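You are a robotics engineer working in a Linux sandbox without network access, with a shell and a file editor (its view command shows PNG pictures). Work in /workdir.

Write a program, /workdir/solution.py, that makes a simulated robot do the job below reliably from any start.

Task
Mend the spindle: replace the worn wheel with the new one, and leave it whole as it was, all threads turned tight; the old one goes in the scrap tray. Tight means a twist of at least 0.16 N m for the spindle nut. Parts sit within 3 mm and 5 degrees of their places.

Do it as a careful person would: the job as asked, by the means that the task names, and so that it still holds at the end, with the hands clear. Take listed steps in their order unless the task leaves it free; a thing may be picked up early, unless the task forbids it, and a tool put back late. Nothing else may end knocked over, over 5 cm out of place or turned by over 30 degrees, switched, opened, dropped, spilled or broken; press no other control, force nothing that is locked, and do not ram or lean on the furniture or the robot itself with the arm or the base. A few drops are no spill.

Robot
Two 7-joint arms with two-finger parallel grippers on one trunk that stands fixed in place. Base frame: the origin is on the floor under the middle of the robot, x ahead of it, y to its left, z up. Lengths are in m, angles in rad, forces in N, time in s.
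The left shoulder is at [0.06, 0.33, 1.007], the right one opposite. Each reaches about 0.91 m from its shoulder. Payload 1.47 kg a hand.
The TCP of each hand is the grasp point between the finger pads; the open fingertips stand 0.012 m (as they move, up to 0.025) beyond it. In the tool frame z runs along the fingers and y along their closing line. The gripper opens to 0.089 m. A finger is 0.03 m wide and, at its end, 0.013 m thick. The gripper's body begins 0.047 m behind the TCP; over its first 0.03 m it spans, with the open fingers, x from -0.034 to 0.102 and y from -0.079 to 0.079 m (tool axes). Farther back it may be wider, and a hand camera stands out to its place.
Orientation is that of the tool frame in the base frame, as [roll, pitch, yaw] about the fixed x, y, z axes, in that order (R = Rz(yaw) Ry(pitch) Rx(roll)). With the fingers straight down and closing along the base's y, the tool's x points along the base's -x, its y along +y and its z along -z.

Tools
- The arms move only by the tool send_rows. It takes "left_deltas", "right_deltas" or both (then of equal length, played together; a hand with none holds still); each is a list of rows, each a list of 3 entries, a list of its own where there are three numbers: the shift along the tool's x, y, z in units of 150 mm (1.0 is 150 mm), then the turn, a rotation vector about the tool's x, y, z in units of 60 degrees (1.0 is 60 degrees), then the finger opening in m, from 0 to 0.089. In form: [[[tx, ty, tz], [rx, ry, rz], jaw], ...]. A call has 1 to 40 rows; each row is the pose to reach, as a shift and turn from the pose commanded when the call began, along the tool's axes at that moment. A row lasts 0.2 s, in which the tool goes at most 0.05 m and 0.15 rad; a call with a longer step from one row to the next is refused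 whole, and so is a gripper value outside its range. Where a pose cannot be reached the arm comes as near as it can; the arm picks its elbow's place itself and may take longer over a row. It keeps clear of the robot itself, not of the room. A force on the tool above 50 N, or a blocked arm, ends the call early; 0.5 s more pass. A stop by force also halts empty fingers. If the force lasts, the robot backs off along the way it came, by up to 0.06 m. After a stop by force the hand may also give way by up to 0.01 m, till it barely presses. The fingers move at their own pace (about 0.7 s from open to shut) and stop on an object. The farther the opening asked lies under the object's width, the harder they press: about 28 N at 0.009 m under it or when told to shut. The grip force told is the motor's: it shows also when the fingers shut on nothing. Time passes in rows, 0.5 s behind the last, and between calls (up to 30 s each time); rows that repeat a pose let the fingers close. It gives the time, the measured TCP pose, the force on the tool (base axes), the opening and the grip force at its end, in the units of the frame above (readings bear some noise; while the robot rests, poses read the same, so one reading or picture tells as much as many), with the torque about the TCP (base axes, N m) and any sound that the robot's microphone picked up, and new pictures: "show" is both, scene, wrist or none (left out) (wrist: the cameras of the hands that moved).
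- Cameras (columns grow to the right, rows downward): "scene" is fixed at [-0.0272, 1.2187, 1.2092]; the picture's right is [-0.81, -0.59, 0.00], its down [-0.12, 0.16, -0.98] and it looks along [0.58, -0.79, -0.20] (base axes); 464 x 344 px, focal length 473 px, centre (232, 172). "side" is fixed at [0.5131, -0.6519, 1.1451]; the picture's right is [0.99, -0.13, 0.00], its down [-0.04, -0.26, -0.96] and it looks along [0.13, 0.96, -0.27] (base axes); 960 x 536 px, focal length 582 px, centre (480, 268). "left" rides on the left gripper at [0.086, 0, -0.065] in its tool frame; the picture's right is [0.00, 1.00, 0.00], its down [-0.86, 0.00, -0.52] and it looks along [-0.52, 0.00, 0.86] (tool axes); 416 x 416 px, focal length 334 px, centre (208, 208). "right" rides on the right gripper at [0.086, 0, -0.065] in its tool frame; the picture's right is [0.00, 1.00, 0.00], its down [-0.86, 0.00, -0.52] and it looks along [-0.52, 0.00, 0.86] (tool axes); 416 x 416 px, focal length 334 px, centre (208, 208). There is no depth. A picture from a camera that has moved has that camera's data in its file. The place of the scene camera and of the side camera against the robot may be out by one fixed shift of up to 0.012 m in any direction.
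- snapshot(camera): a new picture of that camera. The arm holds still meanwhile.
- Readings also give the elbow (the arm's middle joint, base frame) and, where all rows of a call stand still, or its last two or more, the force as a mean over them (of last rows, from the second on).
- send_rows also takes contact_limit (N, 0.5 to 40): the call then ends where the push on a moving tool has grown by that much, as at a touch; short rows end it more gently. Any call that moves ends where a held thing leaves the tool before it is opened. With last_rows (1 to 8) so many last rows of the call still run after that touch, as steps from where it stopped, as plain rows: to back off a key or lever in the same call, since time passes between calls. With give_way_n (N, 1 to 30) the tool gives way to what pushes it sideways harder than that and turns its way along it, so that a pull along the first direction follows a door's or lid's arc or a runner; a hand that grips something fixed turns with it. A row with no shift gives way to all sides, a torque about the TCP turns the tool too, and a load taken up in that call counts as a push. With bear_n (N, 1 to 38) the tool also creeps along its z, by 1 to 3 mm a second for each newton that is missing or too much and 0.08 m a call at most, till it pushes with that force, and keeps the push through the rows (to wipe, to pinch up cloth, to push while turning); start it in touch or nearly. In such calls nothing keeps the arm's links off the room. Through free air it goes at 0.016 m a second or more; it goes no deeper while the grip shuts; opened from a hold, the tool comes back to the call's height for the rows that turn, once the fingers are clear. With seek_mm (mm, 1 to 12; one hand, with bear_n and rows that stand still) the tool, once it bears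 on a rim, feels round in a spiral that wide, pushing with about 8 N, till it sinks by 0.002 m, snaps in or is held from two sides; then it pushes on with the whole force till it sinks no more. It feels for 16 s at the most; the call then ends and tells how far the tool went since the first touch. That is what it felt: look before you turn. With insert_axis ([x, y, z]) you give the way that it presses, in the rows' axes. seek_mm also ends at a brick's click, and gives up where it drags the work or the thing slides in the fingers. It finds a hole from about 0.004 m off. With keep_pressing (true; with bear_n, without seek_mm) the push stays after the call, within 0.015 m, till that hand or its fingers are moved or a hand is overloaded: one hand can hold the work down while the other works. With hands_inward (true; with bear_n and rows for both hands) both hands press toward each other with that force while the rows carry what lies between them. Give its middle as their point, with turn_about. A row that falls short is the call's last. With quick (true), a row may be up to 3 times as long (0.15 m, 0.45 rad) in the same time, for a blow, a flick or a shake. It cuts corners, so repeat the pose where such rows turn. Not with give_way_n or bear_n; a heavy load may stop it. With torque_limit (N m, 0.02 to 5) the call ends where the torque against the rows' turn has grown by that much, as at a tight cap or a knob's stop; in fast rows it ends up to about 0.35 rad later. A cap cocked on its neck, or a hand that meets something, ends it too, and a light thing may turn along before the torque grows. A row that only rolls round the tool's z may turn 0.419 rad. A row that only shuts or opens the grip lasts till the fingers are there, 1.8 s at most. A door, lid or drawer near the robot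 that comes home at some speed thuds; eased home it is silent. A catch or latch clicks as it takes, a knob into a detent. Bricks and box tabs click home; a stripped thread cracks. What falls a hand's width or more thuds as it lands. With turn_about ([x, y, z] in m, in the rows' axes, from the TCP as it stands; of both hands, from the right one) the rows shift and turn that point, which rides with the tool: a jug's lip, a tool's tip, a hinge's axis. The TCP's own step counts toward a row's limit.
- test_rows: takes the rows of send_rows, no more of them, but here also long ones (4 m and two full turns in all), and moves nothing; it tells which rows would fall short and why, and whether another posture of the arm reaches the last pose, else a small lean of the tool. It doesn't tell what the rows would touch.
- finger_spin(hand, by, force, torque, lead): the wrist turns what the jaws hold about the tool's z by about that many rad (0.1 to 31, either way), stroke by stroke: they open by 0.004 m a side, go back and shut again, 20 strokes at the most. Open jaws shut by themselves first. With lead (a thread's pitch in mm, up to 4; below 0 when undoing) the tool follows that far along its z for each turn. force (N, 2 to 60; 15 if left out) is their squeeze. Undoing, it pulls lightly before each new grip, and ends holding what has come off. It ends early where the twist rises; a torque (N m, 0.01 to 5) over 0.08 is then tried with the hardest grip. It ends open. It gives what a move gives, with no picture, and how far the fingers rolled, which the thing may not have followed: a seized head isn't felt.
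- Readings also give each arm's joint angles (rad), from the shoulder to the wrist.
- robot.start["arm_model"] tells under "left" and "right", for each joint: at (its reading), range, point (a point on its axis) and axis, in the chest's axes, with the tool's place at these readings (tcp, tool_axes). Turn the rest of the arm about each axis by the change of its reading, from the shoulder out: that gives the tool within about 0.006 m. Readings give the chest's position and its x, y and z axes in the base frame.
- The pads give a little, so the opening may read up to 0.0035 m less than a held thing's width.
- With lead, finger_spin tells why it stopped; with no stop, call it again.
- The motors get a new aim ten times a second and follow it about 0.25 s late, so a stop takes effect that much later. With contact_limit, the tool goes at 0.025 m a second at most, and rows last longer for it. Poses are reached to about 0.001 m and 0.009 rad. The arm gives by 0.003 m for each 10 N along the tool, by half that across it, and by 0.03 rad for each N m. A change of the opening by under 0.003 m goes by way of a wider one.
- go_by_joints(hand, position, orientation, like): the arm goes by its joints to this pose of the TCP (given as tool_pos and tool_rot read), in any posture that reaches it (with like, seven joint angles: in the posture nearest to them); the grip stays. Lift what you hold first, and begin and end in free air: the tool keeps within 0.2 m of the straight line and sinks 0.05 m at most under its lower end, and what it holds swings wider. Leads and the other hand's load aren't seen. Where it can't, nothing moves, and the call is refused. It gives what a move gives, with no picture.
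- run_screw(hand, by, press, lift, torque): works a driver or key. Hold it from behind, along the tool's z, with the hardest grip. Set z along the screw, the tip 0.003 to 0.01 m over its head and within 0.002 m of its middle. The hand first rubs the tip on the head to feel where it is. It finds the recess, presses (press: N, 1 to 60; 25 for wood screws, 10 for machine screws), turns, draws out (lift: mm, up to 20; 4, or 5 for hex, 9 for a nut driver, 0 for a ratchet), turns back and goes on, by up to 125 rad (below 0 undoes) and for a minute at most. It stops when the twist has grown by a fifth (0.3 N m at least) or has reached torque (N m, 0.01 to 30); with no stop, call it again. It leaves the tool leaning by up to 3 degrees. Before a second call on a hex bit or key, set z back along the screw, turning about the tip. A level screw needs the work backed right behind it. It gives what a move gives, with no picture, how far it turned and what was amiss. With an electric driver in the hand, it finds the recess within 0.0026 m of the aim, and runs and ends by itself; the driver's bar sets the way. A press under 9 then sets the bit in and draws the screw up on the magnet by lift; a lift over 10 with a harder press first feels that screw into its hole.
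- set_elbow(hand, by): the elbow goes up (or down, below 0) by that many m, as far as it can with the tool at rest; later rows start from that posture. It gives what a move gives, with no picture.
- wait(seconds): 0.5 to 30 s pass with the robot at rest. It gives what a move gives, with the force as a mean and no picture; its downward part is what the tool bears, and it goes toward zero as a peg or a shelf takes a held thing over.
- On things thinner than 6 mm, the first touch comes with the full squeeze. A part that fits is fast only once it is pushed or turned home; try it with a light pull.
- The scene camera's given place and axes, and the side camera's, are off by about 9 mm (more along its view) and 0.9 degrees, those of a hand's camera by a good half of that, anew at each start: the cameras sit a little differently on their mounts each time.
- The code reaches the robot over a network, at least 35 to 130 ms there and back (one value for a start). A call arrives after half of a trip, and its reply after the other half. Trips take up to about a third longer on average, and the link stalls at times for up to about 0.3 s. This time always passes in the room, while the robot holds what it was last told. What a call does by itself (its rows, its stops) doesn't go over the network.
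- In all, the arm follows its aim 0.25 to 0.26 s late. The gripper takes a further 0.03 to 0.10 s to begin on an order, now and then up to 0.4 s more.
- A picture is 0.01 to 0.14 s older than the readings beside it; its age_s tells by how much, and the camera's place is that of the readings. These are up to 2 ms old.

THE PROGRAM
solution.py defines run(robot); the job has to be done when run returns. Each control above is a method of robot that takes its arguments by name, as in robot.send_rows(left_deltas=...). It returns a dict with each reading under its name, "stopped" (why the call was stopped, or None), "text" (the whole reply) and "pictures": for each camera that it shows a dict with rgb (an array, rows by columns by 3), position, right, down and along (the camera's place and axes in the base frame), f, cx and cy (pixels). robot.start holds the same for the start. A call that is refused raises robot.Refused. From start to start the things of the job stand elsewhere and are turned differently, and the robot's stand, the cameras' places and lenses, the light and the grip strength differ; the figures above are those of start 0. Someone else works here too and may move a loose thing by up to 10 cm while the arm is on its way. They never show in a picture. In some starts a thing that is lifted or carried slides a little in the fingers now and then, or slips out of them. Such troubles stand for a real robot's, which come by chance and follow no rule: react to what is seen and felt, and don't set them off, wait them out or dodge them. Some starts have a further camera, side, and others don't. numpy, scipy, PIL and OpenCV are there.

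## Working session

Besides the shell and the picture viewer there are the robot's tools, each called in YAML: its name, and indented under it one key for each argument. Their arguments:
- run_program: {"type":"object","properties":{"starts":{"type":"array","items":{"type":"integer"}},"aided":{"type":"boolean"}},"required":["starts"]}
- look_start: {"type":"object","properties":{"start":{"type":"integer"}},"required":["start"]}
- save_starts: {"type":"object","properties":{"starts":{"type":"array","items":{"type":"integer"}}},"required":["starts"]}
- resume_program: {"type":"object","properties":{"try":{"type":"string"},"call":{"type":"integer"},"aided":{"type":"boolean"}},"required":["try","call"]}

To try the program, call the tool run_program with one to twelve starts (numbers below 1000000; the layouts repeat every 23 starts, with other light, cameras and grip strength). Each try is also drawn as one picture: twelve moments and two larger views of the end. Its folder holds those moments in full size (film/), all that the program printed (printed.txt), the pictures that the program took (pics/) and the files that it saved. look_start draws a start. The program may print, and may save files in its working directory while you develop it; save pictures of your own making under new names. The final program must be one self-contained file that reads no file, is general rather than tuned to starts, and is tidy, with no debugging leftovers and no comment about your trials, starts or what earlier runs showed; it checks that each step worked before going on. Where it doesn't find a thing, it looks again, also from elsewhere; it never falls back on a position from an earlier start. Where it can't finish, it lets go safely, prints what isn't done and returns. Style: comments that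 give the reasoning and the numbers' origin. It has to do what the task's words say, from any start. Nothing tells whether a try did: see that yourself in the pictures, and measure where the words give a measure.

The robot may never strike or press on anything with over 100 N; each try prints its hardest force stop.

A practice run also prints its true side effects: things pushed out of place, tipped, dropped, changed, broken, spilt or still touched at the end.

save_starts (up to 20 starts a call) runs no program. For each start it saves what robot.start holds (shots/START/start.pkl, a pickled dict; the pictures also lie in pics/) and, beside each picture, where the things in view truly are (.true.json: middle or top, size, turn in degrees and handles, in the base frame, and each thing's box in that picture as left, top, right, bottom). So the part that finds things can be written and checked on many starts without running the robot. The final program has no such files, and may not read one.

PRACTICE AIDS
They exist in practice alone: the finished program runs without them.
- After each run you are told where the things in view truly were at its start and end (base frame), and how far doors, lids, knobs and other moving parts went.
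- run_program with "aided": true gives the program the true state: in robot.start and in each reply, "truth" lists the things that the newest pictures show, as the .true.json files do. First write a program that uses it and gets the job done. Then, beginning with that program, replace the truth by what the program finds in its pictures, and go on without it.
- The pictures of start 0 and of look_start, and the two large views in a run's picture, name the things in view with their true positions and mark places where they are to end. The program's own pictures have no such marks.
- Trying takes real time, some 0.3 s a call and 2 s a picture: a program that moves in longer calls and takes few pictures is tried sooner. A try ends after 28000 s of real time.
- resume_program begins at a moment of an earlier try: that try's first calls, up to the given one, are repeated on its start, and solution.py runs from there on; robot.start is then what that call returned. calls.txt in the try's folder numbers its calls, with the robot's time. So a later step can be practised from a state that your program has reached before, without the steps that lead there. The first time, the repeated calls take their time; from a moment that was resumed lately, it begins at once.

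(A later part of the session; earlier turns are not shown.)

```bash
cd /workdir && cat src/d_arm.py
```

```text
# ---------------------------------------------------------------- moving

class Arm:
    """One arm.  Its readings are no better than its aim (0.6 mm), so it goes by the aim and sets it anew after a stop."""

    def __init__(self, robot, hand):
        self.robot, self.hand, self.reply = robot, hand, robot.start
        self.aim = self.felt()
        self.jaw = OPEN
        self.mount = CAMERA
        model = robot.start['arm_model'][hand]
        shoulder, elbow, wrist = np.array(model['point'])[[1, 3, 5]]
        self.shoulder = robot.start['chest position'] + shoulder @ np.array(robot.start['chest axes'])
        self.span = np.linalg.norm(elbow - shoulder) + np.linalg.norm(wrist - elbow)
        offset = np.array(model['tool_axes']) @ (wrist - model['tcp'])
        self.wrist_back, self.wrist_aside = -offset[2], math.hypot(*offset[:2])
        self.sense = np.sign(model['axis'][0][2])       # the arms count their upright joints opposite ways

    def bearing(self, point):
        return np.arctan2(point[..., 1] - self.shoulder[1], point[..., 0] - self.shoulder[0])

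    def wrist(self, tools):
        """Where the wrist joint is with the tool at these poses: off the tool's axis, toward the shoulder."""
        axis = tools[..., :3, 2]
        point = tools[..., :3, 3] - self.wrist_back * axis
        aside = np.cross(axis, np.cross(self.shoulder - point, axis))
        return point + self.wrist_aside * aside / np.linalg.norm(aside, axis=-1, keepdims=True)

    def stretch_left(self, tools):
        return self.span - np.linalg.norm(self.wrist(tools) - self.shoulder, axis=-1)

    def slack(self, tools):
        """How much farther the arm could stretch at these poses.  The last joint ends 0.09 short of half a turn."""
        return self.stretch_left(tools) - (np.abs(wrap(heading(tools) - self.bearing(tools[..., :3, 3]))) > 2.7)

    def drawn_in(self, tool, by):
        """The pose shifted level toward the shoulder."""
        bearing = self.bearing(tool[:3, 3])
        return pose((-by * math.cos(bearing), -by * math.sin(bearing), 0)) @ tool

    def bends(self, goal):
        """Poses to pass on the way to the goal: two, drawn in, where the straight way leads out of reach."""
        shift, turn = way_between(self.aim, goal)
        shares = np.linspace(0, 1, 11)[1:-1, None]
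        path = self.aim @ pose(shares * shift, shares * turn)
        short = 0.004 - self.stretch_left(path).min()
        return [self.drawn_in(tool, short + 0.03) for tool in path[[0, -1]]] if short > 0 else []

    def elbow_up(self, tool):
        """Joint angles near the posture that has the tool at this pose with the elbow on top."""
        bearing = self.bearing(tool[:3, 3])
        return [self.sense * bearing, 0.3, 0.0, 1.6, 0.0, 0.9, self.sense * wrap(bearing - heading(tool))]

    def reading(self, name):
        return self.reply[f'{self.hand}_{name}']

    def felt(self):
        return pose(self.reading('tool_pos'), Rotation.from_euler('xyz', self.reading('tool_rot')).as_rotvec())

    def says(self, words):
        return words in self.reply['text']

    def move(self, goal=None, jaw=None, step=0.035, rest=0, **options):
        """Straight to the goal; tells whether the call was stopped."""
        goal = self.aim if goal is None else goal
        self.jaw = self.jaw if jaw is None else min(jaw, OPEN)
        shift, turn = way_between(self.aim, goal)
        count = min(40 - rest, max(1, math.ceil(np.linalg.norm(shift) / step), math.ceil(np.linalg.norm(turn) / 0.12)))
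        rows = [[(shift * k / count / 0.15).tolist(), (turn * k / count / (math.pi / 3)).tolist(), self.jaw]
                for k in range(1, count + 1)]
        self.reply = self.robot.send_rows(**{f'{self.hand}_deltas': rows + rows[-1:] * rest}, **options)
        stopped = bool(self.reply['stopped'])
        self.aim = self.felt() if stopped or 'bear_n' in options or self.says('out of reach') else goal
        return stopped

    def touch(self, goal):
        """Slowly toward the goal till something is felt; 3 N is three times the force reading's noise."""
        return self.move(goal, step=0.005, contact_limit=3)

    def bear(self, force, **options):
        """Press straight down."""
        self.move(rest=2, bear_n=force, insert_axis=(-self.aim[2, :3]).tolist(), **options)

    def settle(self, goal, like=None):
        """By the joints to the goal, which makes the aim exact again.  Only in free air."""
        try:
            self.reply = self.robot.go_by_joints(
                hand=self.hand, position=goal[:3, 3].tolist(),
                orientation=Rotation.from_matrix(goal[:3, :3]).as_euler('xyz').tolist(),
                like=[float(angle) for angle in (self.reading('joint angles') if like is None else like)])
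            self.aim = self.felt() if self.reply['stopped'] else goal
        except self.robot.Refused:
            self.move(goal)

    def restore_posture(self, goal):
        """Settle with the elbow on top.  Where the arm has flipped a pair of joints, the hand may sink 5 cm as they flip back."""
        if np.abs(self.reading('joint angles') - np.array(self.elbow_up(goal)))[[0, 2, 4]].max() > math.pi / 2:
            self.move(self.drawn_in(raised(self.aim, 0.05), 0.05))
            clear = self.drawn_in(raised(goal, 0.05), 0.05)
            self.settle(clear, self.elbow_up(clear))
        self.settle(goal, self.elbow_up(goal))

    def unwind(self):
        """Roll the hand back to the middle of its last joint's range."""
        self.move(self.aim @ pose(turn=(0, 0, -self.sense * self.reading('joint angles')[6])))

    def spin(self, turns, torque):
        self.reply = self.robot.finger_spin(hand=self.hand, by=turns * math.tau, torque=torque,
                                            lead=math.copysign(1000 * PITCH, turns))
        self.aim = self.felt()

    def look(self):
        """A picture taken at rest.  Aim, reading and the picture's own data err apart, so their mean is used."""
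        self.reply = self.robot.wait(seconds=0.5)
        picture = self.robot.snapshot(camera=self.hand)['pictures'][self.hand]
        frames = np.array([self.aim, self.felt(), View.stated(picture) @ inv(CAMERA)])
        if np.linalg.norm(frames[0, :3, 3] - frames[1, :3, 3]) > 0.004:
            frames = frames[1:]
        tool = pose(frames[:, :3, 3].mean(0), Rotation.from_matrix(frames[:, :3, :3]).mean().as_rotvec())
        return View(picture, tool, self.mount, self.reading('width'))
```

```bash
cd /workdir && sed -n 1,420p src/e_job.py
```

```text
# ---------------------------------------------------------------- the job

HIGH = 0.245            # TCP over the bench: the fingers, or a carried hood's pins, clear the spindle by 3 cm
LOW = 0.21              # the same while the hood lies on the bench
NADIR = 0.54            # the lean at which the hand camera looks straight down
MOST_LEAN = 1.14        # 65 degrees; beyond it the hand's body meets the bench
ROOMS = {0.012: 0.0, 0.009: 0.3, 0.006: 1.0}        # what less room around the hand costs
TIGHT = 0.28            # N m; well over the 0.16 that is asked
TRIES = 20

# How far a fit may be expected to take a thing: along x, y and z, then turns about them.
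ON_GROUND = (0.02, 0.02, 0.001, 0.02, 0.02, 0.3)
ON_SPINDLE = (0.001, 0.001, 0.01, 0.03, 0.03, 0.03)
TUMBLED = (0.01, 0.01, 0.01, 0.2, 0.2, 0.2)
IN_FINGERS = (0.005, 0.001, 0.005, 0.02, 0.15, 0.15)    # y along the closing line, z along the part's


class Job:
    def __init__(self, robot):
        self.robot = robot
        self.arms = [Arm(robot, hand) for hand in ('left', 'right')]
        self.arm = None             # the one that works
        self.spindle = None
        self.frames = {}            # where each thing that is not in the hand was last seen
        self.fitted = set()         # the parts that were put on the spindle, and did not just fall there
        self.threaded = True        # whether the nut may be on its thread
        self.held = None            # the part in the hand,
        self.grip = None            # how it was gripped,
        self.in_hand = None         # its frame in the tool's,
        self.misses = 0             # and how often something went wrong since
        self.lost_at = None         # where the part that is missing was last
        self.failures = []          # tool poses at which something went wrong
        self.table = None           # map: the bench top
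        self.bench = None           # map: where it is bare
        self.clutter = None         # map: the height of things that are no part of the job

    # ------------------------------------------------------------ what is where

    @property
    def level(self):
        return self.spindle[2, 3]

    @property
    def sure(self):
        """Whether the hold is good enough for fine work."""
        return self.grip.firm and self.misses <= 3

    def seat(self, part):
        return self.spindle @ part.seat

    def centre(self, thing):
        return at(self.frames[thing], thing.centre)

    def aloft(self, part):
        """Whether it is on the spindle in any way; nothing that lies on the bench has its middle 9 cm up."""
        return self.centre(part)[2] > self.level + 0.09

    def site(self, part):
        """Where a part is: fitted on the spindle, in the tray, on the bench clear of all others, or astray."""
        if part in self.fitted:
            return 'spindle'
        if self.aloft(part):
            return 'astray'
        if TRAY in self.frames and np.abs(at(inv(self.frames[TRAY]), self.centre(part))[:2]).max() < 0.05:
            return 'tray'
        others = [body for other, frame in self.frames.items() if other is not part and not self.aloft(other)
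                  for body in placed(frame, other.bodies)]
        room = distance_from(footprint(others))[footprint(placed(self.frames[part], part.bodies))]
        return 'bench' if room.min(initial=1.0) > 0.008 else 'astray'

    def ground(self, point):
        """The height of what a part that lies at this point rests on."""
        if footprint(placed(self.spindle, [BASE_PLATE]))[cells(point)]:
            return self.level + BASE_PLATE[:, 2].max()
        if TRAY in self.frames and footprint(placed(self.frames[TRAY], TRAY.bodies))[cells(point)]:
            return self.level + TRAY_FLOOR
        return self.level

    def lies_flat(self, part):
        foot = self.frames[part] @ inv(part.rest)
        return tilt(foot) < 0.1 and abs(foot[2, 3] - self.ground(foot[:3, 3])) < 0.004

    def in_tray(self):
        return upright(self.frames[TRAY][:3, 3] + (0, 0, TRAY_FLOOR), 0)

    def bodies(self, but=None):
        """All that is known to stand about, save one thing."""
        found = placed(self.spindle, SPINDLE)
        for thing, frame in self.frames.items():
            if thing is not but:
                found += placed(frame, TRAY_WALLS if thing is TRAY else thing.bodies)
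        return found

    def load(self, view):
        return placed(view.tool @ self.in_hand, self.held.bodies) if self.held else []

    def heights(self, but=None):
        heights = self.clutter.copy()
        for body in self.bodies(but):
            heights = np.maximum(heights, footprint([body]) * np.float32(body[:, 2].max()))
        return heights

    # ------------------------------------------------------------ getting about

    def over(self, tools, height=None):
        """These poses lifted to the height at which the hand travels; more where its camera hangs under the fingertips."""
        if height is None:
            height = LOW if HOOD in self.frames and not self.aloft(HOOD) else HIGH
        hang = np.maximum(0, -tools[..., 2, :3] @ CAMERA_CORNER - 0.025)
        tools = tools.copy()
        tools[..., 2, 3] = np.maximum(tools[..., 2, 3], self.level + height + hang)
        return tools

    def check_hold(self):
        if self.held and (self.arm.says('left the tool') or self.arm.reading('width') < 0.5 * self.grip.width):
            part, self.held, self.lost_at = self.held, None, self.arm.aim[:3, 3]
            raise Trouble(f'the {part.name} slipped out of the fingers')

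    def go(self, goal, **options):
        stopped = self.arm.move(goal, **options)
        self.check_hold()
        if stopped:
            raise Trouble(f"a move was stopped: {self.arm.reply['stopped']}")

    def cross(self, goal):
        for tool in self.arm.bends(goal) + [goal]:
            self.go(tool)

    def travel(self, goal):
        """Straight up, across above everything, straight down."""
        arm = self.arm
        if apart(arm.aim, goal) > 0.01 or angle_between(arm.aim, goal) > 0.1 or goal[2, 3] > arm.aim[2, 3]:
            if np.linalg.norm(self.over(arm.aim) - arm.aim) > 0.001:
                self.go(self.over(arm.aim))
            top = self.over(goal)
            yaws = [wrap(heading(frame) - arm.bearing(frame[:3, 3])) for frame in (arm.aim, top)]
            if abs(yaws[0] - yaws[1]) > 2.6:
                # The short way round would run the last joint into its end.
                self.cross(pose(arm.aim[:3, 3]) @ hand_down(arm.bearing(arm.aim[:3, 3]), 0.3))
            self.cross(top)
            arm.restore_posture(top)
            self.check_hold()
        if not np.allclose(arm.aim, goal):
            self.go(goal)
        if np.linalg.norm((arm.aim - goal)[:3, 3]) > 0.005 or angle_between(arm.aim, goal) > 0.05:
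            raise Trouble('the arm does not reach where it is to go')

    # ------------------------------------------------------------ choosing how to hold a part

    def obstacles(self, part):
        """Maps of the height of all but this part, grown by the room that the hand and the wrist need."""
        heights = self.heights(part)
        return {room: cv2.dilate(heights, disc(room / CELL)) for room in (*ROOMS, WRIST)}

    def usable(self, part, obstacles, tools, costs, hand, reserve=0.003, give=0.0):
        """The numbers of those tool poses that are in reach and keep the hand clear, the best first.

        hand(k) gives the hand's points for pose k, or None to pass over that pose.
        The arm keeps reserve of its reach; the fingertips may come down early by give.
        """
        slack = np.minimum(self.arm.slack(tools), self.arm.slack(self.over(tools, HIGH if part is HOOD else LOW)))
        wrists = self.arm.wrist(tools)
        lean, slant = np.arccos(np.clip(-tools[:, 2, 2], -1, 1)), np.abs(tools[:, 2, 1])
        possible = (slack > reserve) & (lean < MOST_LEAN) & (slant < 0.5) & (wrists[:, 2] - WRIST > obstacles[WRIST][cells(wrists)])
        # A nearly straight arm moves slowly and coarsely, so 15 mm of slack are preferred.
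        costs = costs + 0.4 * np.abs(wrap(heading(tools) - heading(self.spindle))) + lean + slant + 60 * np.maximum(0, 0.015 - slack)
        for failure in self.failures:
            costs = costs + 1.5 * (np.linalg.norm((tools - failure)[:, :3, 3], axis=1) < 0.04) * (angle_between(tools, failure) < 0.4)
        for _, room, k in sorted((costs[k] + ROOMS[room], room, k) for k in np.flatnonzero(possible) for room in ROOMS):
            points = hand(k) if possible[k] else None
            if points is not None:
                # The fingers need no room in height: they come down by touch, just over what the part lies on.
                there = at(tools[k], points)
                if np.all(there[:, 2] > obstacles[room][cells(there)] + np.where(points[:, 2] <= -0.047, room, -give)):
                    possible[k] = False
                    yield k

    def releases(self, part, obstacles, grip, in_hand, target, reserve=0.0, give=0.004):
        """Frames, the handiest first, at which a part held so can be let go at the target; only the hood's seat fixes its turn."""
        keyed = part is HOOD and np.allclose(target, self.seat(HOOD))
        if grip.firm or not keyed:
            centre = at(target, part.centre)
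            frames = target[None] if keyed else pose(centre) @ SPINS @ pose(-centre) @ target
            for k in self.usable(part, obstacles, frames @ inv(in_hand), 0.0, lambda k: hand_points(grip.width, SPARE), reserve, give):
                yield frames[k]

    def planner(self, part, obstacles, targets):
        """A function that gives, for a frame of the part, the best grip that also serves at one of the targets, or None.

        With the grip comes the frame, among those that the part has alike, to which it belongs.
        """
        @functools.lru_cache(maxsize=None)
        def hand(number):
            grip = part.grips[number]
            for target in targets:
                for _ in self.releases(part, obstacles, grip, inv(grip.tool), target, 0.012, 0.0):
                    return hand_points(grip.width, WIDE)
            return None

        def plan(frame):
            count = len(part.grips)
            tools = (frame @ part.likes[:, None] @ np.array([grip.tool for grip in part.grips])).reshape(-1, 4, 4)
            costs = np.tile([grip.cost for grip in part.grips], len(part.likes))
            for k in self.usable(part, obstacles, tools, costs, lambda k: hand(k % count)):
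                return part.grips[k % count], frame @ part.likes[k // count]
            return None

        return plan

    def plan_grip(self, part, site):
        """A grip that serves at the site, else one with which the part can be laid on the bench as well as may be."""
        obstacles = self.obstacles(part)
        spots = list(self.free_spots(part))[:3]
        aims = [[spot @ rest for spot in spots] for way in part.rests for rest in way]
        if site != 'bench':
            aims.insert(0, [self.seat(part) if site == 'spindle' else self.in_tray()])
        return next(filter(None, (self.planner(part, obstacles, targets)(self.frames[part]) for targets in aims)), None)

    def plan_draw(self, part):
        """Tool poses that have one fingertip on a part, and that draw it up to 6 cm into the open and nearer the arm."""
        corners = at(self.frames[part], part.corners)
        place = np.r_[self.centre(part)[:2], corners[:, 2].max()]
        heights, obstacles = self.heights(part), self.obstacles(part)
        room = distance_from(heights > self.ground(place) + 0.003) - part.radius
        score = (np.minimum(distance_from(heights > self.level + 0.06), 0.14) + np.minimum(distance_from(self.table == 0), 0.08)
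                 - np.maximum(0, np.linalg.norm(GRID - self.arm.shoulder[:2], axis=2) - 0.65))
        ways = [end * np.linspace(0, 1, 7)[:, None] for end in ring(0.06, 0.0)]
        ways = [way for way in ways if room[cells(place + way[1:])].min() > min(0.005, room[cells(place)])]
        tools = np.vstack([pose(place) @ SPINS @ hand_down(0, lean) @ pose((PAD * (lean > 0), side * (OPEN / 2 + 0.004), -fingertip(OPEN)))
                           for lean in np.radians(np.arange(0, 51, 5)) for side in (-1, 1)])

        def clear(tools):
            return self.usable(part, obstacles, tools, 0.0, lambda k: hand_points(OPEN, 0.0))

        for way in sorted(ways, key=lambda way: -score[cells(place + way[-1])])[:4]:
            for k in itertools.islice(clear(tools), 30):
                path = pose(way) @ tools[k]
                if len(list(clear(path))) == len(path):
                    return path[0], path[-1]
        raise Trouble(f'there is no clear way for the hand to the {part.name}')

    # ------------------------------------------------------------ finding the spindle, mapping the bench

    def aimed(self, point, distance, yaw, lean):
        """The tool pointing at a point, leaning toward the shoulder; yaw is counted from the arm's own direction."""
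        return upright(point, self.arm.bearing(point)) @ pose(turn=(0, -lean, 0)) @ hand_down(yaw) @ pose((0, 0, -distance))

    def take_arm(self, point):
        """The arm nearer to this point is to work; the other makes room."""
        self.arm, idle = sorted(self.arms, key=lambda arm: np.linalg.norm(arm.shoulder - point))
        place = idle.shoulder * (1, 1.3, 1) + (0.3, 0, 0.18)
        idle.move(pose(place - idle.aim[:3, 3]) @ idle.aim)

    def likely_hoods(self):
        """Places of the hood by the start's pictures; then also by new ones from both hands, which look ahead to either side."""
        views = [View(picture) for picture in self.robot.start['pictures'].values()]
        yield from sight_hood(views)
        for yaw in (-0.5, 0.5):
            for arm in self.arms:
                goal = upright(arm.shoulder + (0.45, 0, 0.18), yaw) @ hand_down(0, NADIR + 0.3)
                arm.settle(goal, arm.elbow_up(goal))
                views.append(arm.look())
            yield from sight_hood(views)

    def find_spindle(self):
        for point in self.likely_hoods():
            self.take_arm(point)
            # From 0.2 m off the hand is safe even if the point is several cm wrong.
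            for yaw in (-1.2, 0.0, 1.2):
                goal = self.aimed(point, 0.2, yaw, 0.45)
                if self.arm.slack(goal) < 0.01:
                    continue
                self.arm.settle(goal, self.arm.elbow_up(goal))
                view = self.arm.look()
                near = np.linalg.norm(GRID - point[:2], axis=2) < 0.2
                for frame in candidates(view, HOOD, view.colour['yellow'], point[2] - 0.75 * HOOD.height, near):
                    frame = pose((0, 0, point[2] - frame[2, 3])) @ frame @ pose(turn=(0, 0.28, 0))
                    share = 0.0
                    for search in (20, 6, 0):
                        frame, share = fit([Sight(view, view.hidden())], HOOD, frame, (0.03, 0.03, 0.03, 0.002, 0.002, 0.3), search)
                    if share > FITS:
                        self.spindle = upright(frame[:3, 3], heading(frame)) @ inv(HOOD.seat)
                        return view
        raise GiveUp('the spindle was not found')

    def facing(self, point, place):
        """The tool's pose that has the camera at a place and looking at a point."""
        along = (point - place) / np.linalg.norm(point - place)
        right = np.cross(along, (point - self.arm.shoulder) * (1, 1, 0))
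        right /= np.linalg.norm(right)
        camera = pose(place)
        camera[:3, :3] = np.array([right, np.cross(along, right), along]).T
        return camera @ inv(CAMERA)

    def around(self, point):
        """Poses from which the camera sees a point from four sides, 25 degrees off the vertical as far as the arm reaches."""
        for yaw in self.arm.bearing(point) + np.radians([90, 180, 270, 0]):
            camera = pose((point[0] + 0.15 * math.cos(yaw), point[1] + 0.15 * math.sin(yaw), self.level + 0.35))
            tools = (self.over(self.facing(point, self.arm.drawn_in(camera, by)[:3, 3])) for by in np.arange(0, 0.3, 0.03))
            yield from itertools.islice((tool for tool in tools if self.arm.slack(tool) > 0.02), 1)

    def stations(self):
        """Poses from which the camera looks straight down on the bench from 0.45 m, overlapping by more than half."""
        for y in (0.3, 0.1, -0.1, -0.3):
            tool = self.spindle @ pose((-0.06, y, 0.35)) @ hand_down(0, NADIR)
            if self.arm.slack(tool) > 0.01:
                yield tool

    def sweep(self):
        """Pictures, taken as they are asked for, from the stations and then from all round either side of the spindle."""
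        sides = [self.around(at(self.spindle, (-0.03, y, 0))) for y in (0.2, -0.2)]
        return self.look_from(itertools.chain(self.stations(), *sides))

    def survey(self):
        views = [self.find_spindle()]
        hood = at(self.spindle, (0.0, 0.0, 0.17))
        # Views from all round part the camera's level offset from the spindle's place; leaning ones, its height.
        for distance, yaw, lean in ((0.09, -2.3, 0.1), (0.14, -1.1, 0.3), (0.08, 0.0, 0.1), (0.08, 0.0, 0.6),
                                    (0.09, 1.1, 0.1), (0.14, 2.3, 0.3), (0.10, 1.3, 0.5)):
            self.go(self.aimed(hood, distance, yaw, lean))
            views.append(self.arm.look())
        for tool in self.stations():
            self.go(tool)
            views.append(self.arm.look())
        spindle, mount, share = calibrate(views, self.spindle)
        if share < FITS:
            raise Trouble('the spindle does not look as it should')
        self.spindle, self.arm.mount = spindle, mount
        self.frames = {part: self.seat(part) for part in (HOOD, NUT, FLANGE, WORN_WHEEL)}
        self.fitted = set(self.frames)
        for thing in (TRAY, NEW_WHEEL):
            if not any(self.spot(view, thing) for view in itertools.chain(views[::-1], self.sweep())):
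                raise Trouble(f'the {thing.name} is nowhere to be seen')
        self.map_clutter(views)
        return True

    def map_clutter(self, views):
        """Whatever else stands on the bench: a point is empty if some picture shows the bench through it."""
        bench = np.any([view.plan(view.colour['bench'], self.level) for view in views], 0)
        bench = cv2.morphologyEx(bench.astype(np.uint8), cv2.MORPH_OPEN, disc(2))
        known = grown(footprint(self.bodies() + placed(self.frames[TRAY], TRAY.bodies)), 4)
        # Stains are closed over.
        self.bench = cv2.morphologyEx(bench | known, cv2.MORPH_CLOSE, disc(5)) > 0
        self.table = paint(bench.shape, [np.argwhere(self.bench)[:, ::-1]])
        solid = cv2.erode(self.table, disc(5)) > self.bench
        through = [view.colour['bench'] for view in views]
        self.clutter = np.full(bench.shape, self.level, np.float32)
        for height in (0.015, 0.03, 0.05, 0.075, 0.1, 0.15, 0.2):
            self.clutter[solid] = self.level + height
            points = np.c_[GRID[solid], np.full(solid.sum(), self.level + height)]
            solid[solid] = ~np.any([view.lookup(mask, points) for view, mask in zip(views, through)], 0)

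    # ------------------------------------------------------------ finding a thing

    def sight(self, view, thing, z, doubtful=False):
        """A picture made ready for a thing whose middle is at height z.  What known things explain tells nothing."""
        pieces = list(zip(SPINDLE_COLOURS, placed(self.spindle, SPINDLE)))
        for other, frame in self.frames.items():
            if other not in (thing, TRAY):
                pieces += zip(other.colours, placed(frame, other.bodies))
        blind = view.hidden(self.load(view))
        hidden = blind | view.mask([body for _, body in pieces if body[:, 2].max() > z], 3)
        explained = blind | doubtful
        for colour in {colour for colour, _ in pieces}:
            explained |= view.colour[colour] & view.mask([body for other, body in pieces if other == colour], 3)
        # Colours run into each other over some 2 px, and black may glint grey.
        possible = dict(view.colour, black=view.colour['black'] | view.colour['grey'])
        evidence = np.int8([1 * (view.colour[colour] & ~explained) - (~hidden & ~grown(possible[colour], 2))
                            for colour in thing.colours])
        evidence[:, [0, -1]] = evidence[:, :, [0, -1]] = 0
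        return Sight(view, hidden, evidence)

    def cluttered(self, view):
        """Where a picture shows things that are no part of the job, or what lies beyond the bench."""
        pixels = np.stack(np.meshgrid(*map(np.arange, view.shape[::-1])), -1)
        masks = [self.clutter[cells(view.cast(pixels, z))] > z for z in self.level + np.array([0.001, 0.01, 0.025, 0.045, 0.07])]
        return np.any(masks, 0) | (self.table[cells(view.cast(pixels, self.level))] == 0)

    def recognise(self, sights, thing, starts, spread):
        """Note the thing's frame if it fits from one of these starts, both by its edges and by its colours."""
        results = [fit(sights, thing, start, spread) for start in starts]
        results = [(frame, share) for frame, share in results if share > FITS and looks_right(sights, thing, frame)]
        if results:
            frame = max(results, key=lambda result: result[1])[0]
            # Of two like faces the upper one is called its top.
            self.frames[thing] = max(frame @ thing.likes[::len(SPINS)], key=lambda like: like[2, 2])
        return bool(results)

    def spot(self, view, thing):
        """Find a thing that lies flat on the bench or in the tray in this picture."""
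        sight = self.sight(view, thing, self.level + 0.009)
        # Printed pictures and things on the floor have no bench next to them.
        beside = view.colour['bench'] | view.colour['red'] | view.mask(placed(self.spindle, [BASE_PLATE]), 2)
        allowed = cv2.blur(view.plan(beside, self.level).astype(np.float32), (2 * round(thing.radius / CELL) + 9,) * 2) > 0.25
        allowed &= np.linalg.norm(GRID - self.spindle[:2, 3], axis=2) < 0.55
        for frame in candidates(view, thing, np.where(sight.hidden, 0.5, sight.evidence[0] > 0), self.level, allowed):
            if thing is not TRAY:
                frame = raised(frame, self.ground(frame[:3, 3]) - self.level)
            # Upside down the nut has the same outline, so the other ways to lie compete.
            if self.recognise([sight], thing, [frame @ inv(thing.rest) @ way[0] for way in thing.rests], ON_GROUND):
                return True
        return False

    def on_spindle(self, part):
        """Look whether the part is on the spindle, at its seat or a little over it."""
        self.travel(self.over(self.spindle @ hand_down(0, 0.1)))
        frames = [raised(self.seat(part), by) for by in (0.0, NUT_LOOSE)]
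        return self.recognise([self.sight(self.arm.look(), part, at(frames[0], part.centre)[2])], part, frames, ON_SPINDLE)

    def look_from(self, tools):
        for tool in tools:
            self.travel(tool)
            yield self.arm.look()

    def guesses(self, views, part):
        sights = [self.sight(view, part, self.level + 0.009, self.cluttered(view)) for view in views]
        return tumbled_candidates(sights, part, self.level)

    def inspect(self, part, point):
        """Look at a place from several sides for a part that may lie any way up; again, if it shows well off that place."""
```

```bash
cd /workdir && sed -n 420,828p src/e_job.py
```

```text
        """Look at a place from several sides for a part that may lie any way up; again, if it shows well off that place."""
        for _ in range(2):
            self.frames.pop(part, None)
            views = list(self.look_from(self.around(np.r_[point[:2], self.level])))
            guesses = self.guesses(views, part)
            z = max([self.level + 0.009] + [at(guess, part.centre)[2] for guess in guesses[:1]])
            if not self.recognise([self.sight(view, part, z) for view in views], part, guesses, TUMBLED):
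                return False
            if np.linalg.norm((self.centre(part) - point)[:2]) < 0.1:
                break
            point = self.centre(part)
        return True

    def search(self, thing):
        """Look for a thing that is not where it was thought to be: about there, then all over the bench."""
        if thing in self.frames:
            self.lost_at = self.centre(thing)
        self.frames.pop(thing, None)
        self.fitted.discard(thing)
        if thing is TRAY:
            if any(self.spot(view, TRAY) for view in self.sweep()):
                return
        else:
            if np.linalg.norm((self.lost_at - self.spindle[:3, 3])[:2]) < 0.06 and self.on_spindle(thing):
                return
            if self.inspect(thing, self.lost_at):
                return
            places = []
            for guess in self.guesses(self.look_from(self.stations()), thing):
                place = at(guess, thing.centre)
                if all(np.linalg.norm(place - other) > 0.05 for other in places):
                    places.append(place)
                    if self.inspect(thing, place):
                        return
        raise Trouble(f'the {thing.name} is nowhere to be seen')

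    def look_at(self, thing):
        """Find a thing again from where the hand is, or else search it; tells whether it was in sight."""
        view = self.arm.look()
        seen = ((thing is TRAY or self.lies_flat(thing)) and self.spot(view, thing)
                or self.recognise([self.sight(view, thing, self.centre(thing)[2])], thing, [self.frames[thing]], ON_GROUND))
        if not seen:
            self.search(thing)
        return seen

    # ------------------------------------------------------------ taking up

    def take_hold(self, part, grip, frame):
        self.held, self.grip, self.in_hand, self.misses = part, grip, inv(self.arm.aim) @ frame, 0
        del self.frames[part]
        self.fitted.discard(part)

    def close_on(self, part, grip, frame):
        tool = frame @ grip.tool
        if self.arm.touch(tool) and self.arm.aim[2, 3] > tool[2, 3] + 0.003:
            raise Trouble(f'the fingers met something over the {part.name}')
        self.arm.move(jaw=0.0)
        # The pads may read up to 3.5 mm under the part's width.
        if abs(self.arm.reading('width') - grip.width + 0.001) > 0.004:
            self.arm.move(jaw=grip.width + SPARE)
            raise Trouble(f'the fingers did not shut across the {part.name}')
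        self.take_hold(part, grip, frame)

    def spin_nut(self, turns, torque):
        """The hand drifts as it spins, so it is set anew for each call.  This one height holds the nut tight or loose."""
        grip = NUT.grips[0]
        tool = raised(self.seat(NUT), 0.005) @ grip.tool
        self.arm.settle(raised(tool, 0.04))
        self.go(tool, jaw=grip.width + SPARE)
        self.arm.spin(turns, torque)
        reply = self.arm.reply['text']
        self.threaded = 'come off' not in reply
        if not self.threaded:
            self.arm.jaw = 0.0
            self.take_hold(NUT, grip, self.arm.aim @ inv(grip.tool))
        self.go(raised(self.arm.aim, 0.04), step=0.01)
        self.arm.unwind()
        self.check_hold()
        return reply

    def unscrew(self):
        """The nut is some six turns on.  If it has not come off after ten, it may have been loose all along."""
        for _ in range(5):
            self.spin_nut(-2, 0.6)
            if self.held:
                return
        self.threaded = False
        self.search(NUT)

    def draw_out(self, part, start, end):
        """Where the hand has no room round a part, a fingertip pressed on it with 4 N slides it along."""
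        self.go(raised(start, 0.015))
        if not self.arm.touch(raised(start, -0.012)):
            raise Trouble(f'the fingertip missed the {part.name}')
        shift = end @ inv(start)
        self.arm.move(shift @ self.arm.aim, step=0.004, bear_n=4, insert_axis=(-self.arm.aim[2, :3]).tolist())
        self.frames[part] = shift @ self.frames[part]
        self.go(raised(self.arm.aim, 0.05))
        self.look_at(part)

    def lift(self, part):
        """A pull of 25 N is more than the hood's catch needs; what holds beyond it is let go again."""
        stuck = self.arm.move(raised(self.arm.aim, 0.05), step=0.005, contact_limit=25)
        self.check_hold()
        if stuck:
            self.threaded |= part is NUT and self.arm.aim[2, 3] > self.level + 0.1
            self.let_go(self.arm.aim @ self.in_hand)
            raise Trouble(f'the {part.name} is stuck')

    def take_up(self, part, site):
        """Someone may have moved a loose part: look on the way down, and start anew unless it is where the hand is aimed."""
        before, plan = self.frames[part], self.plan_grip(part, site)
        if plan is None:
            ends = self.plan_draw(part)
            self.arm.jaw = OPEN
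            self.travel(raised(ends[0], 0.07))
            if self.look_at(part) and apart(before, self.frames[part]) < 0.012:
                self.draw_out(part, *(pose((self.frames[part] - before)[:3, 3]) @ end for end in ends))
            return
        grip, frame = plan
        self.arm.jaw = min(OPEN, grip.width + WIDE)
        if part in self.fitted or self.aloft(part):
            self.travel(raised(frame @ grip.tool, 0.03))
            if part is NUT and self.threaded:
                return self.unscrew()
        else:
            self.travel(raised(frame @ grip.tool, 0.07))
            if not self.look_at(part):
                return self.failures.append(frame @ grip.tool)
            planned, likes = frame, self.frames[part] @ part.likes
            frame = likes[angle_between(likes, planned).argmin()]
            if apart(frame, planned) > 0.012 or angle_between(frame, planned) > 0.2:
                return
        self.go(raised(frame @ grip.tool, 0.025))
        self.close_on(part, grip, frame)
        self.lift(part)

    # ------------------------------------------------------------ putting down

    def measure_hold(self, view):
        """Find where the held part lies in the fingers now; tells whether it could be made out.

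        As it slides it swings about their closing line and spins about its own z, which shows on the hood alone.
        """
        grasp = np.clip(at(self.in_hand, self.held.centre), (-PAD, 0, 0), (PAD, 0, fingertip(self.grip.width)))
        slant = math.atan2(self.in_hand[0, 2], self.in_hand[2, 2])
        sights, results = [Sight(view, view.hidden())], []
        spins = (0.0, -0.3, 0.3, -0.6, 0.6) if self.held is HOOD else (0.0,)
        for swings in ((0.0, -0.2, 0.2), (-0.5, 0.5, -0.8, 0.8, -1.1, 1.1, -1.4, 1.4)):
            for swing, spin in itertools.product(swings, spins):
                start = view.tool @ pose(grasp, (0, swing, 0)) @ pose(-grasp) @ self.in_hand @ upright((0, 0, 0), spin)
                results.append(fit(sights, self.held, start, IN_FINGERS, 18, view.tool @ pose(turn=(0, slant + swing, 0))))
            frame, share = max(results, key=lambda result: result[1])
            if share > 0.8:
                break
        if share > FITS:
            self.in_hand = inv(view.tool) @ frame
        return share > FITS

    def present(self, frame, height):
        """Carry the held part to this height over a frame.  Gives a picture from there and whether it shows the part.

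        The room kept round the hand allows for a slide of 6 mm and 5 degrees; a greater one needs a new plan.
        """
        before = self.in_hand
        self.travel(raised(frame @ inv(before), height))
        view = self.arm.look()
        self.check_hold()
        seen = self.measure_hold(view)
        turn = math.degrees(angle_between(self.in_hand, before))
        if turn > 30:
            # It has rolled onto the corners of the pads.
            self.grip = self.grip._replace(firm=False)
        if turn > 5 or np.linalg.norm((self.in_hand - before)[:3, 3]) > 0.006:
            raise Trouble(f'the {self.held.name} has slid in the fingers')
        return view, seen

    def free_spots(self, part):
        """Places on bare bench, best first: roomy, beside the spindle, and well within reach."""
        free = self.bench & (self.heights(part) <= self.level + 1e-4)
        free &= ~footprint(placed(self.frames[TRAY], TRAY.bodies))
        room = distance_from(~free) - part.radius
        stretch = np.linalg.norm(GRID - self.arm.shoulder[:2], axis=2)
        inland = distance_from(self.table == 0)
        score = (np.minimum(room, 0.05) + 0.5 * np.minimum(inland, 0.13) - np.maximum(0, stretch - 0.63)
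                 - 0.15 * np.linalg.norm(GRID - self.spindle[:2, 3], axis=2) - 10 * (room < 0.015))
        for _ in range(8):
            cell = np.unravel_index(score.argmax(), score.shape)
            if score[cell] > -1:
                yield upright((*GRID[cell], self.level), heading(self.spindle))
            score[np.linalg.norm(GRID - GRID[cell], axis=2) < 0.05] = -10

    def is_bare(self, view, part, frame):
        under = grown(footprint(placed(frame, part.bodies)), 7)
        shown = view.plan(~view.hidden(self.load(view) + placed(self.spindle, SPINDLE)), self.level)
        return np.sum(under & shown & ~view.plan(view.colour['bench'], self.level)) * CELL ** 2 < 0.0004

    def release_at(self, target):
        for frame in self.releases(self.held, self.obstacles(self.held), self.grip, self.in_hand, target):
            return frame
        raise BadGrip(f'the grip on the {self.held.name} does not serve where it is to go')

    def let_go(self, frame):
        part, self.held = self.held, None
        self.frames[part] = frame
        self.go(self.arm.aim, jaw=self.grip.width + SPARE)
        self.go(raised(self.arm.aim, 0.06), step=0.015)

    def lower(self, target, settled):
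        """Set the held part down by touch at the target, from which it drops into the frame settled."""
        part = self.held
        _, seen = self.present(target, 0.035)
        doubt = 0.007 if seen and self.sure else 0.025
        tool = target @ inv(self.in_hand)
        self.go(raised(tool, doubt + 0.005))
        touched = self.arm.touch(raised(tool, -doubt - 0.005))
        self.check_hold()
        if not touched or self.arm.aim[2, 3] > tool[2, 3] + doubt:
            raise Trouble(f'the {part.name} did not come down where it should')
        self.let_go(settled)
        self.look_at(part)

    def bench_frames(self, part):
        """Frames, best first, at which the held part can be let go on the bench, each with the one it drops into.

        It is to lie the proper way up; else in a way and turn from which the next grip rights it further; else as it is held.
        """
        obstacles, spots = self.obstacles(part), list(self.free_spots(part))
        for k, way in enumerate(part.rests + [[part.lying(hand_down(0) @ self.in_hand)]]):
            odd = 0 < k < len(part.rests)
            onward = self.planner(part, obstacles, [spot @ rest for spot in spots[:3] for rest in part.rests[k - 1]])
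            for rest, spot in itertools.product(way, spots):
                pairs = ((frame, frame @ inv(rest) @ way[0])
                         for frame in self.releases(part, obstacles, self.grip, self.in_hand, spot @ rest))
                yield from itertools.islice((pair for pair in pairs if not odd or onward(pair[1])), 1)

    def put_on_bench(self):
        part = self.held
        for frame, settled in itertools.islice(self.bench_frames(part), 10):
            view, seen = self.present(frame, 0.17)
            if not seen or self.is_bare(view, part, frame):
                return self.lower(frame, settled)
        raise Trouble(f'there is no free spot for the {part.name}')

    def put_in_tray(self):
        before = self.frames[TRAY]
        self.present(self.release_at(self.in_tray()), 0.13)
        if self.look_at(TRAY) and apart(before, self.frames[TRAY]) < 0.012:
            frame = self.release_at(self.in_tray())
            self.lower(frame, frame)

    # ------------------------------------------------------------ putting together

    def gap(self, seat):
        """How far the held part is over its seat."""
        return (self.arm.felt() @ self.in_hand)[2, 3] - seat[2, 3]

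    def offer(self, seat, clear):
        """Measure the held part over its seat, and lower it by touch; till it is clear over the seat it meets nothing."""
        _, seen = self.present(seat, clear + 0.02)
        if not seen:
            raise BadGrip(f'the {self.held.name} cannot be made out in the fingers')
        tool = seat @ inv(self.in_hand)
        self.go(raised(tool, clear + 0.005))
        self.arm.touch(raised(tool, -0.004))
        self.check_hold()

    def leave_fitted(self, seat):
        """Let go, and see that the part sits as the task asks: within 3 mm and 5 degrees."""
        part = self.held
        self.let_go(seat)
        if not self.on_spindle(part):
            return self.search(part)
        if np.linalg.norm((self.frames[part] - seat)[:3, 3]) < 0.003 and tilt(self.frames[part]) < math.radians(5):
            self.frames[part] = seat
            self.fitted.add(part)

    def put_on_shaft(self):
        part = self.held
        seat = self.release_at(raised(self.seat(part), NUT_LOOSE if part is NUT else 0.0))
        self.offer(seat, self.level + SHAFT_TIP - seat[2, 3])
        # It may stand on the shaft's tip or on the shoulder under the thread; feeling round finds the way on.
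        for _ in range(2):
            if self.gap(seat) > 0.0025:
                self.arm.bear(6, seek_mm=4)
                self.check_hold()
        if self.gap(seat) > 0.004:
            raise Trouble(f'the {part.name} does not go down the shaft')
        self.leave_fitted(seat)

    def put_on_column(self):
        # The pins are 9 mm long.  A wider spiral than 3 mm could slide them off the column's top.
        seat = self.release_at(self.seat(HOOD))
        self.offer(seat, 0.010)
        snapped = self.arm.says('snap')
        if self.gap(seat) > 0.005:
            self.arm.bear(12, seek_mm=3)
            snapped = self.arm.says('snap')
        for force in (12, 20):
            if not snapped and self.gap(seat) < 0.005:
                self.arm.bear(force)
                snapped = self.arm.says('snap')
        self.check_hold()
        if not snapped:
            raise Trouble('the dust hood does not snap into the column')
        self.leave_fitted(seat)

    def tighten(self):
        """Turn the nut till the twist rises; tells whether it has then come down on the flange."""
        self.bring(NUT, 'spindle')
        tight = any('rose to the torque' in self.spin_nut(2, TIGHT) for _ in range(6))
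        if tight and self.on_spindle(NUT) and abs((self.frames[NUT] - self.seat(NUT))[2, 3]) < 0.003:
            return True
        self.search(NUT)
        self.threaded = self.aloft(NUT)
        raise Trouble('the spindle nut is not down tight')

    # ------------------------------------------------------------ the steps

    def persist(self, attempt, failure, tries=TRIES):
        """Repeat an attempt till it tells that it has worked; after a trouble the hand first gets clear."""
        for _ in range(tries):
            try:
                if attempt():
                    return
            except Trouble as trouble:
                print(f'Trying again: {trouble}.')
                self.failures.append(self.arm.aim)
                self.misses += 1
                self.arm.move(self.over(self.arm.aim), step=0.015)
                if not self.held:
                    self.arm.move(jaw=OPEN)
                self.arm.settle(self.arm.aim)
        raise GiveUp(failure)

    def put(self, site):
        try:
            if site == 'spindle' and not self.sure:
                raise BadGrip(f'the hold on the {self.held.name} is not good enough to fit it')
            if site == 'tray':
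                return self.put_in_tray()
            if site == 'spindle':
                return self.put_on_column() if self.held is HOOD else self.put_on_shaft()
        except BadGrip as trouble:
            print(f'Setting it down for a new grip: {trouble}.')
        return self.put_on_bench()

    def bring(self, part, site):
        """Take a part to the bench, the tray or the spindle, from wherever it is or gets to."""
        def attempt():
            if TRAY not in self.frames:
                self.search(TRAY)
            if not self.held and part not in self.frames:
                self.search(part)
            if not self.held and self.site(part) != site:
                self.take_up(part, site)
            if self.held:
                self.put(site)
            return not self.held and self.site(part) == site

        self.persist(attempt, f'the {part.name} could not be brought to the {site}')

    def check_tray(self):
        """The worn wheel lies loose, so it may have been moved since."""
        if TRAY in self.frames and WORN_WHEEL in self.frames:
            self.travel(self.over(upright(self.centre(TRAY), self.arm.bearing(self.centre(TRAY))) @ hand_down(0, NADIR)))
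            self.look_at(TRAY)
            self.look_at(WORN_WHEEL)
        self.bring(WORN_WHEEL, 'tray')
        return True

    def steps(self):
        yield 'find the spindle, the new wheel and the tray', lambda: self.persist(self.survey, 'the bench could not be made out', 3)
        for part in (HOOD, NUT, FLANGE):
            yield f'take off the {part.name}', lambda part=part: self.bring(part, 'bench')
        yield 'scrap the worn wheel', lambda: self.bring(WORN_WHEEL, 'tray')
        for part in (NEW_WHEEL, FLANGE, NUT):
            yield f'put on the {part.name}', lambda part=part: self.bring(part, 'spindle')
        yield 'tighten the spindle nut', lambda: self.persist(self.tighten, 'the spindle nut does not get tight', 4)
        yield 'put on the dust hood', lambda: self.bring(HOOD, 'spindle')
        yield 'see the worn wheel in the tray', lambda: self.persist(self.check_tray, 'the tray could not be looked into', 3)

    def withdraw(self):
        """Set down what is still held, and take the hand up and back from the work."""
        def set_down():
            if self.held:
                self.put_on_bench()
            return True

        if self.spindle is not None:
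            self.persist(set_down, 'what the hand holds could not be set down')
            self.arm.move(self.over(self.arm.aim))
            self.arm.move(self.spindle @ pose((-0.15, 0, 0.36)) @ hand_down(0, NADIR))


def run(robot):
    job = Job(robot)
    steps = list(job.steps())
    try:
        while steps:
            steps[0][1]()
            steps.pop(0)
    except (GiveUp, Trouble, robot.Refused) as reason:
        print(f'Stopped: {reason}.')
        print('Not done: ' + '; '.join(name for name, _ in steps) + '.')
    try:
        job.withdraw()
    except (GiveUp, robot.Refused) as reason:
        print(f'The hand is not clear: {reason}.')
```

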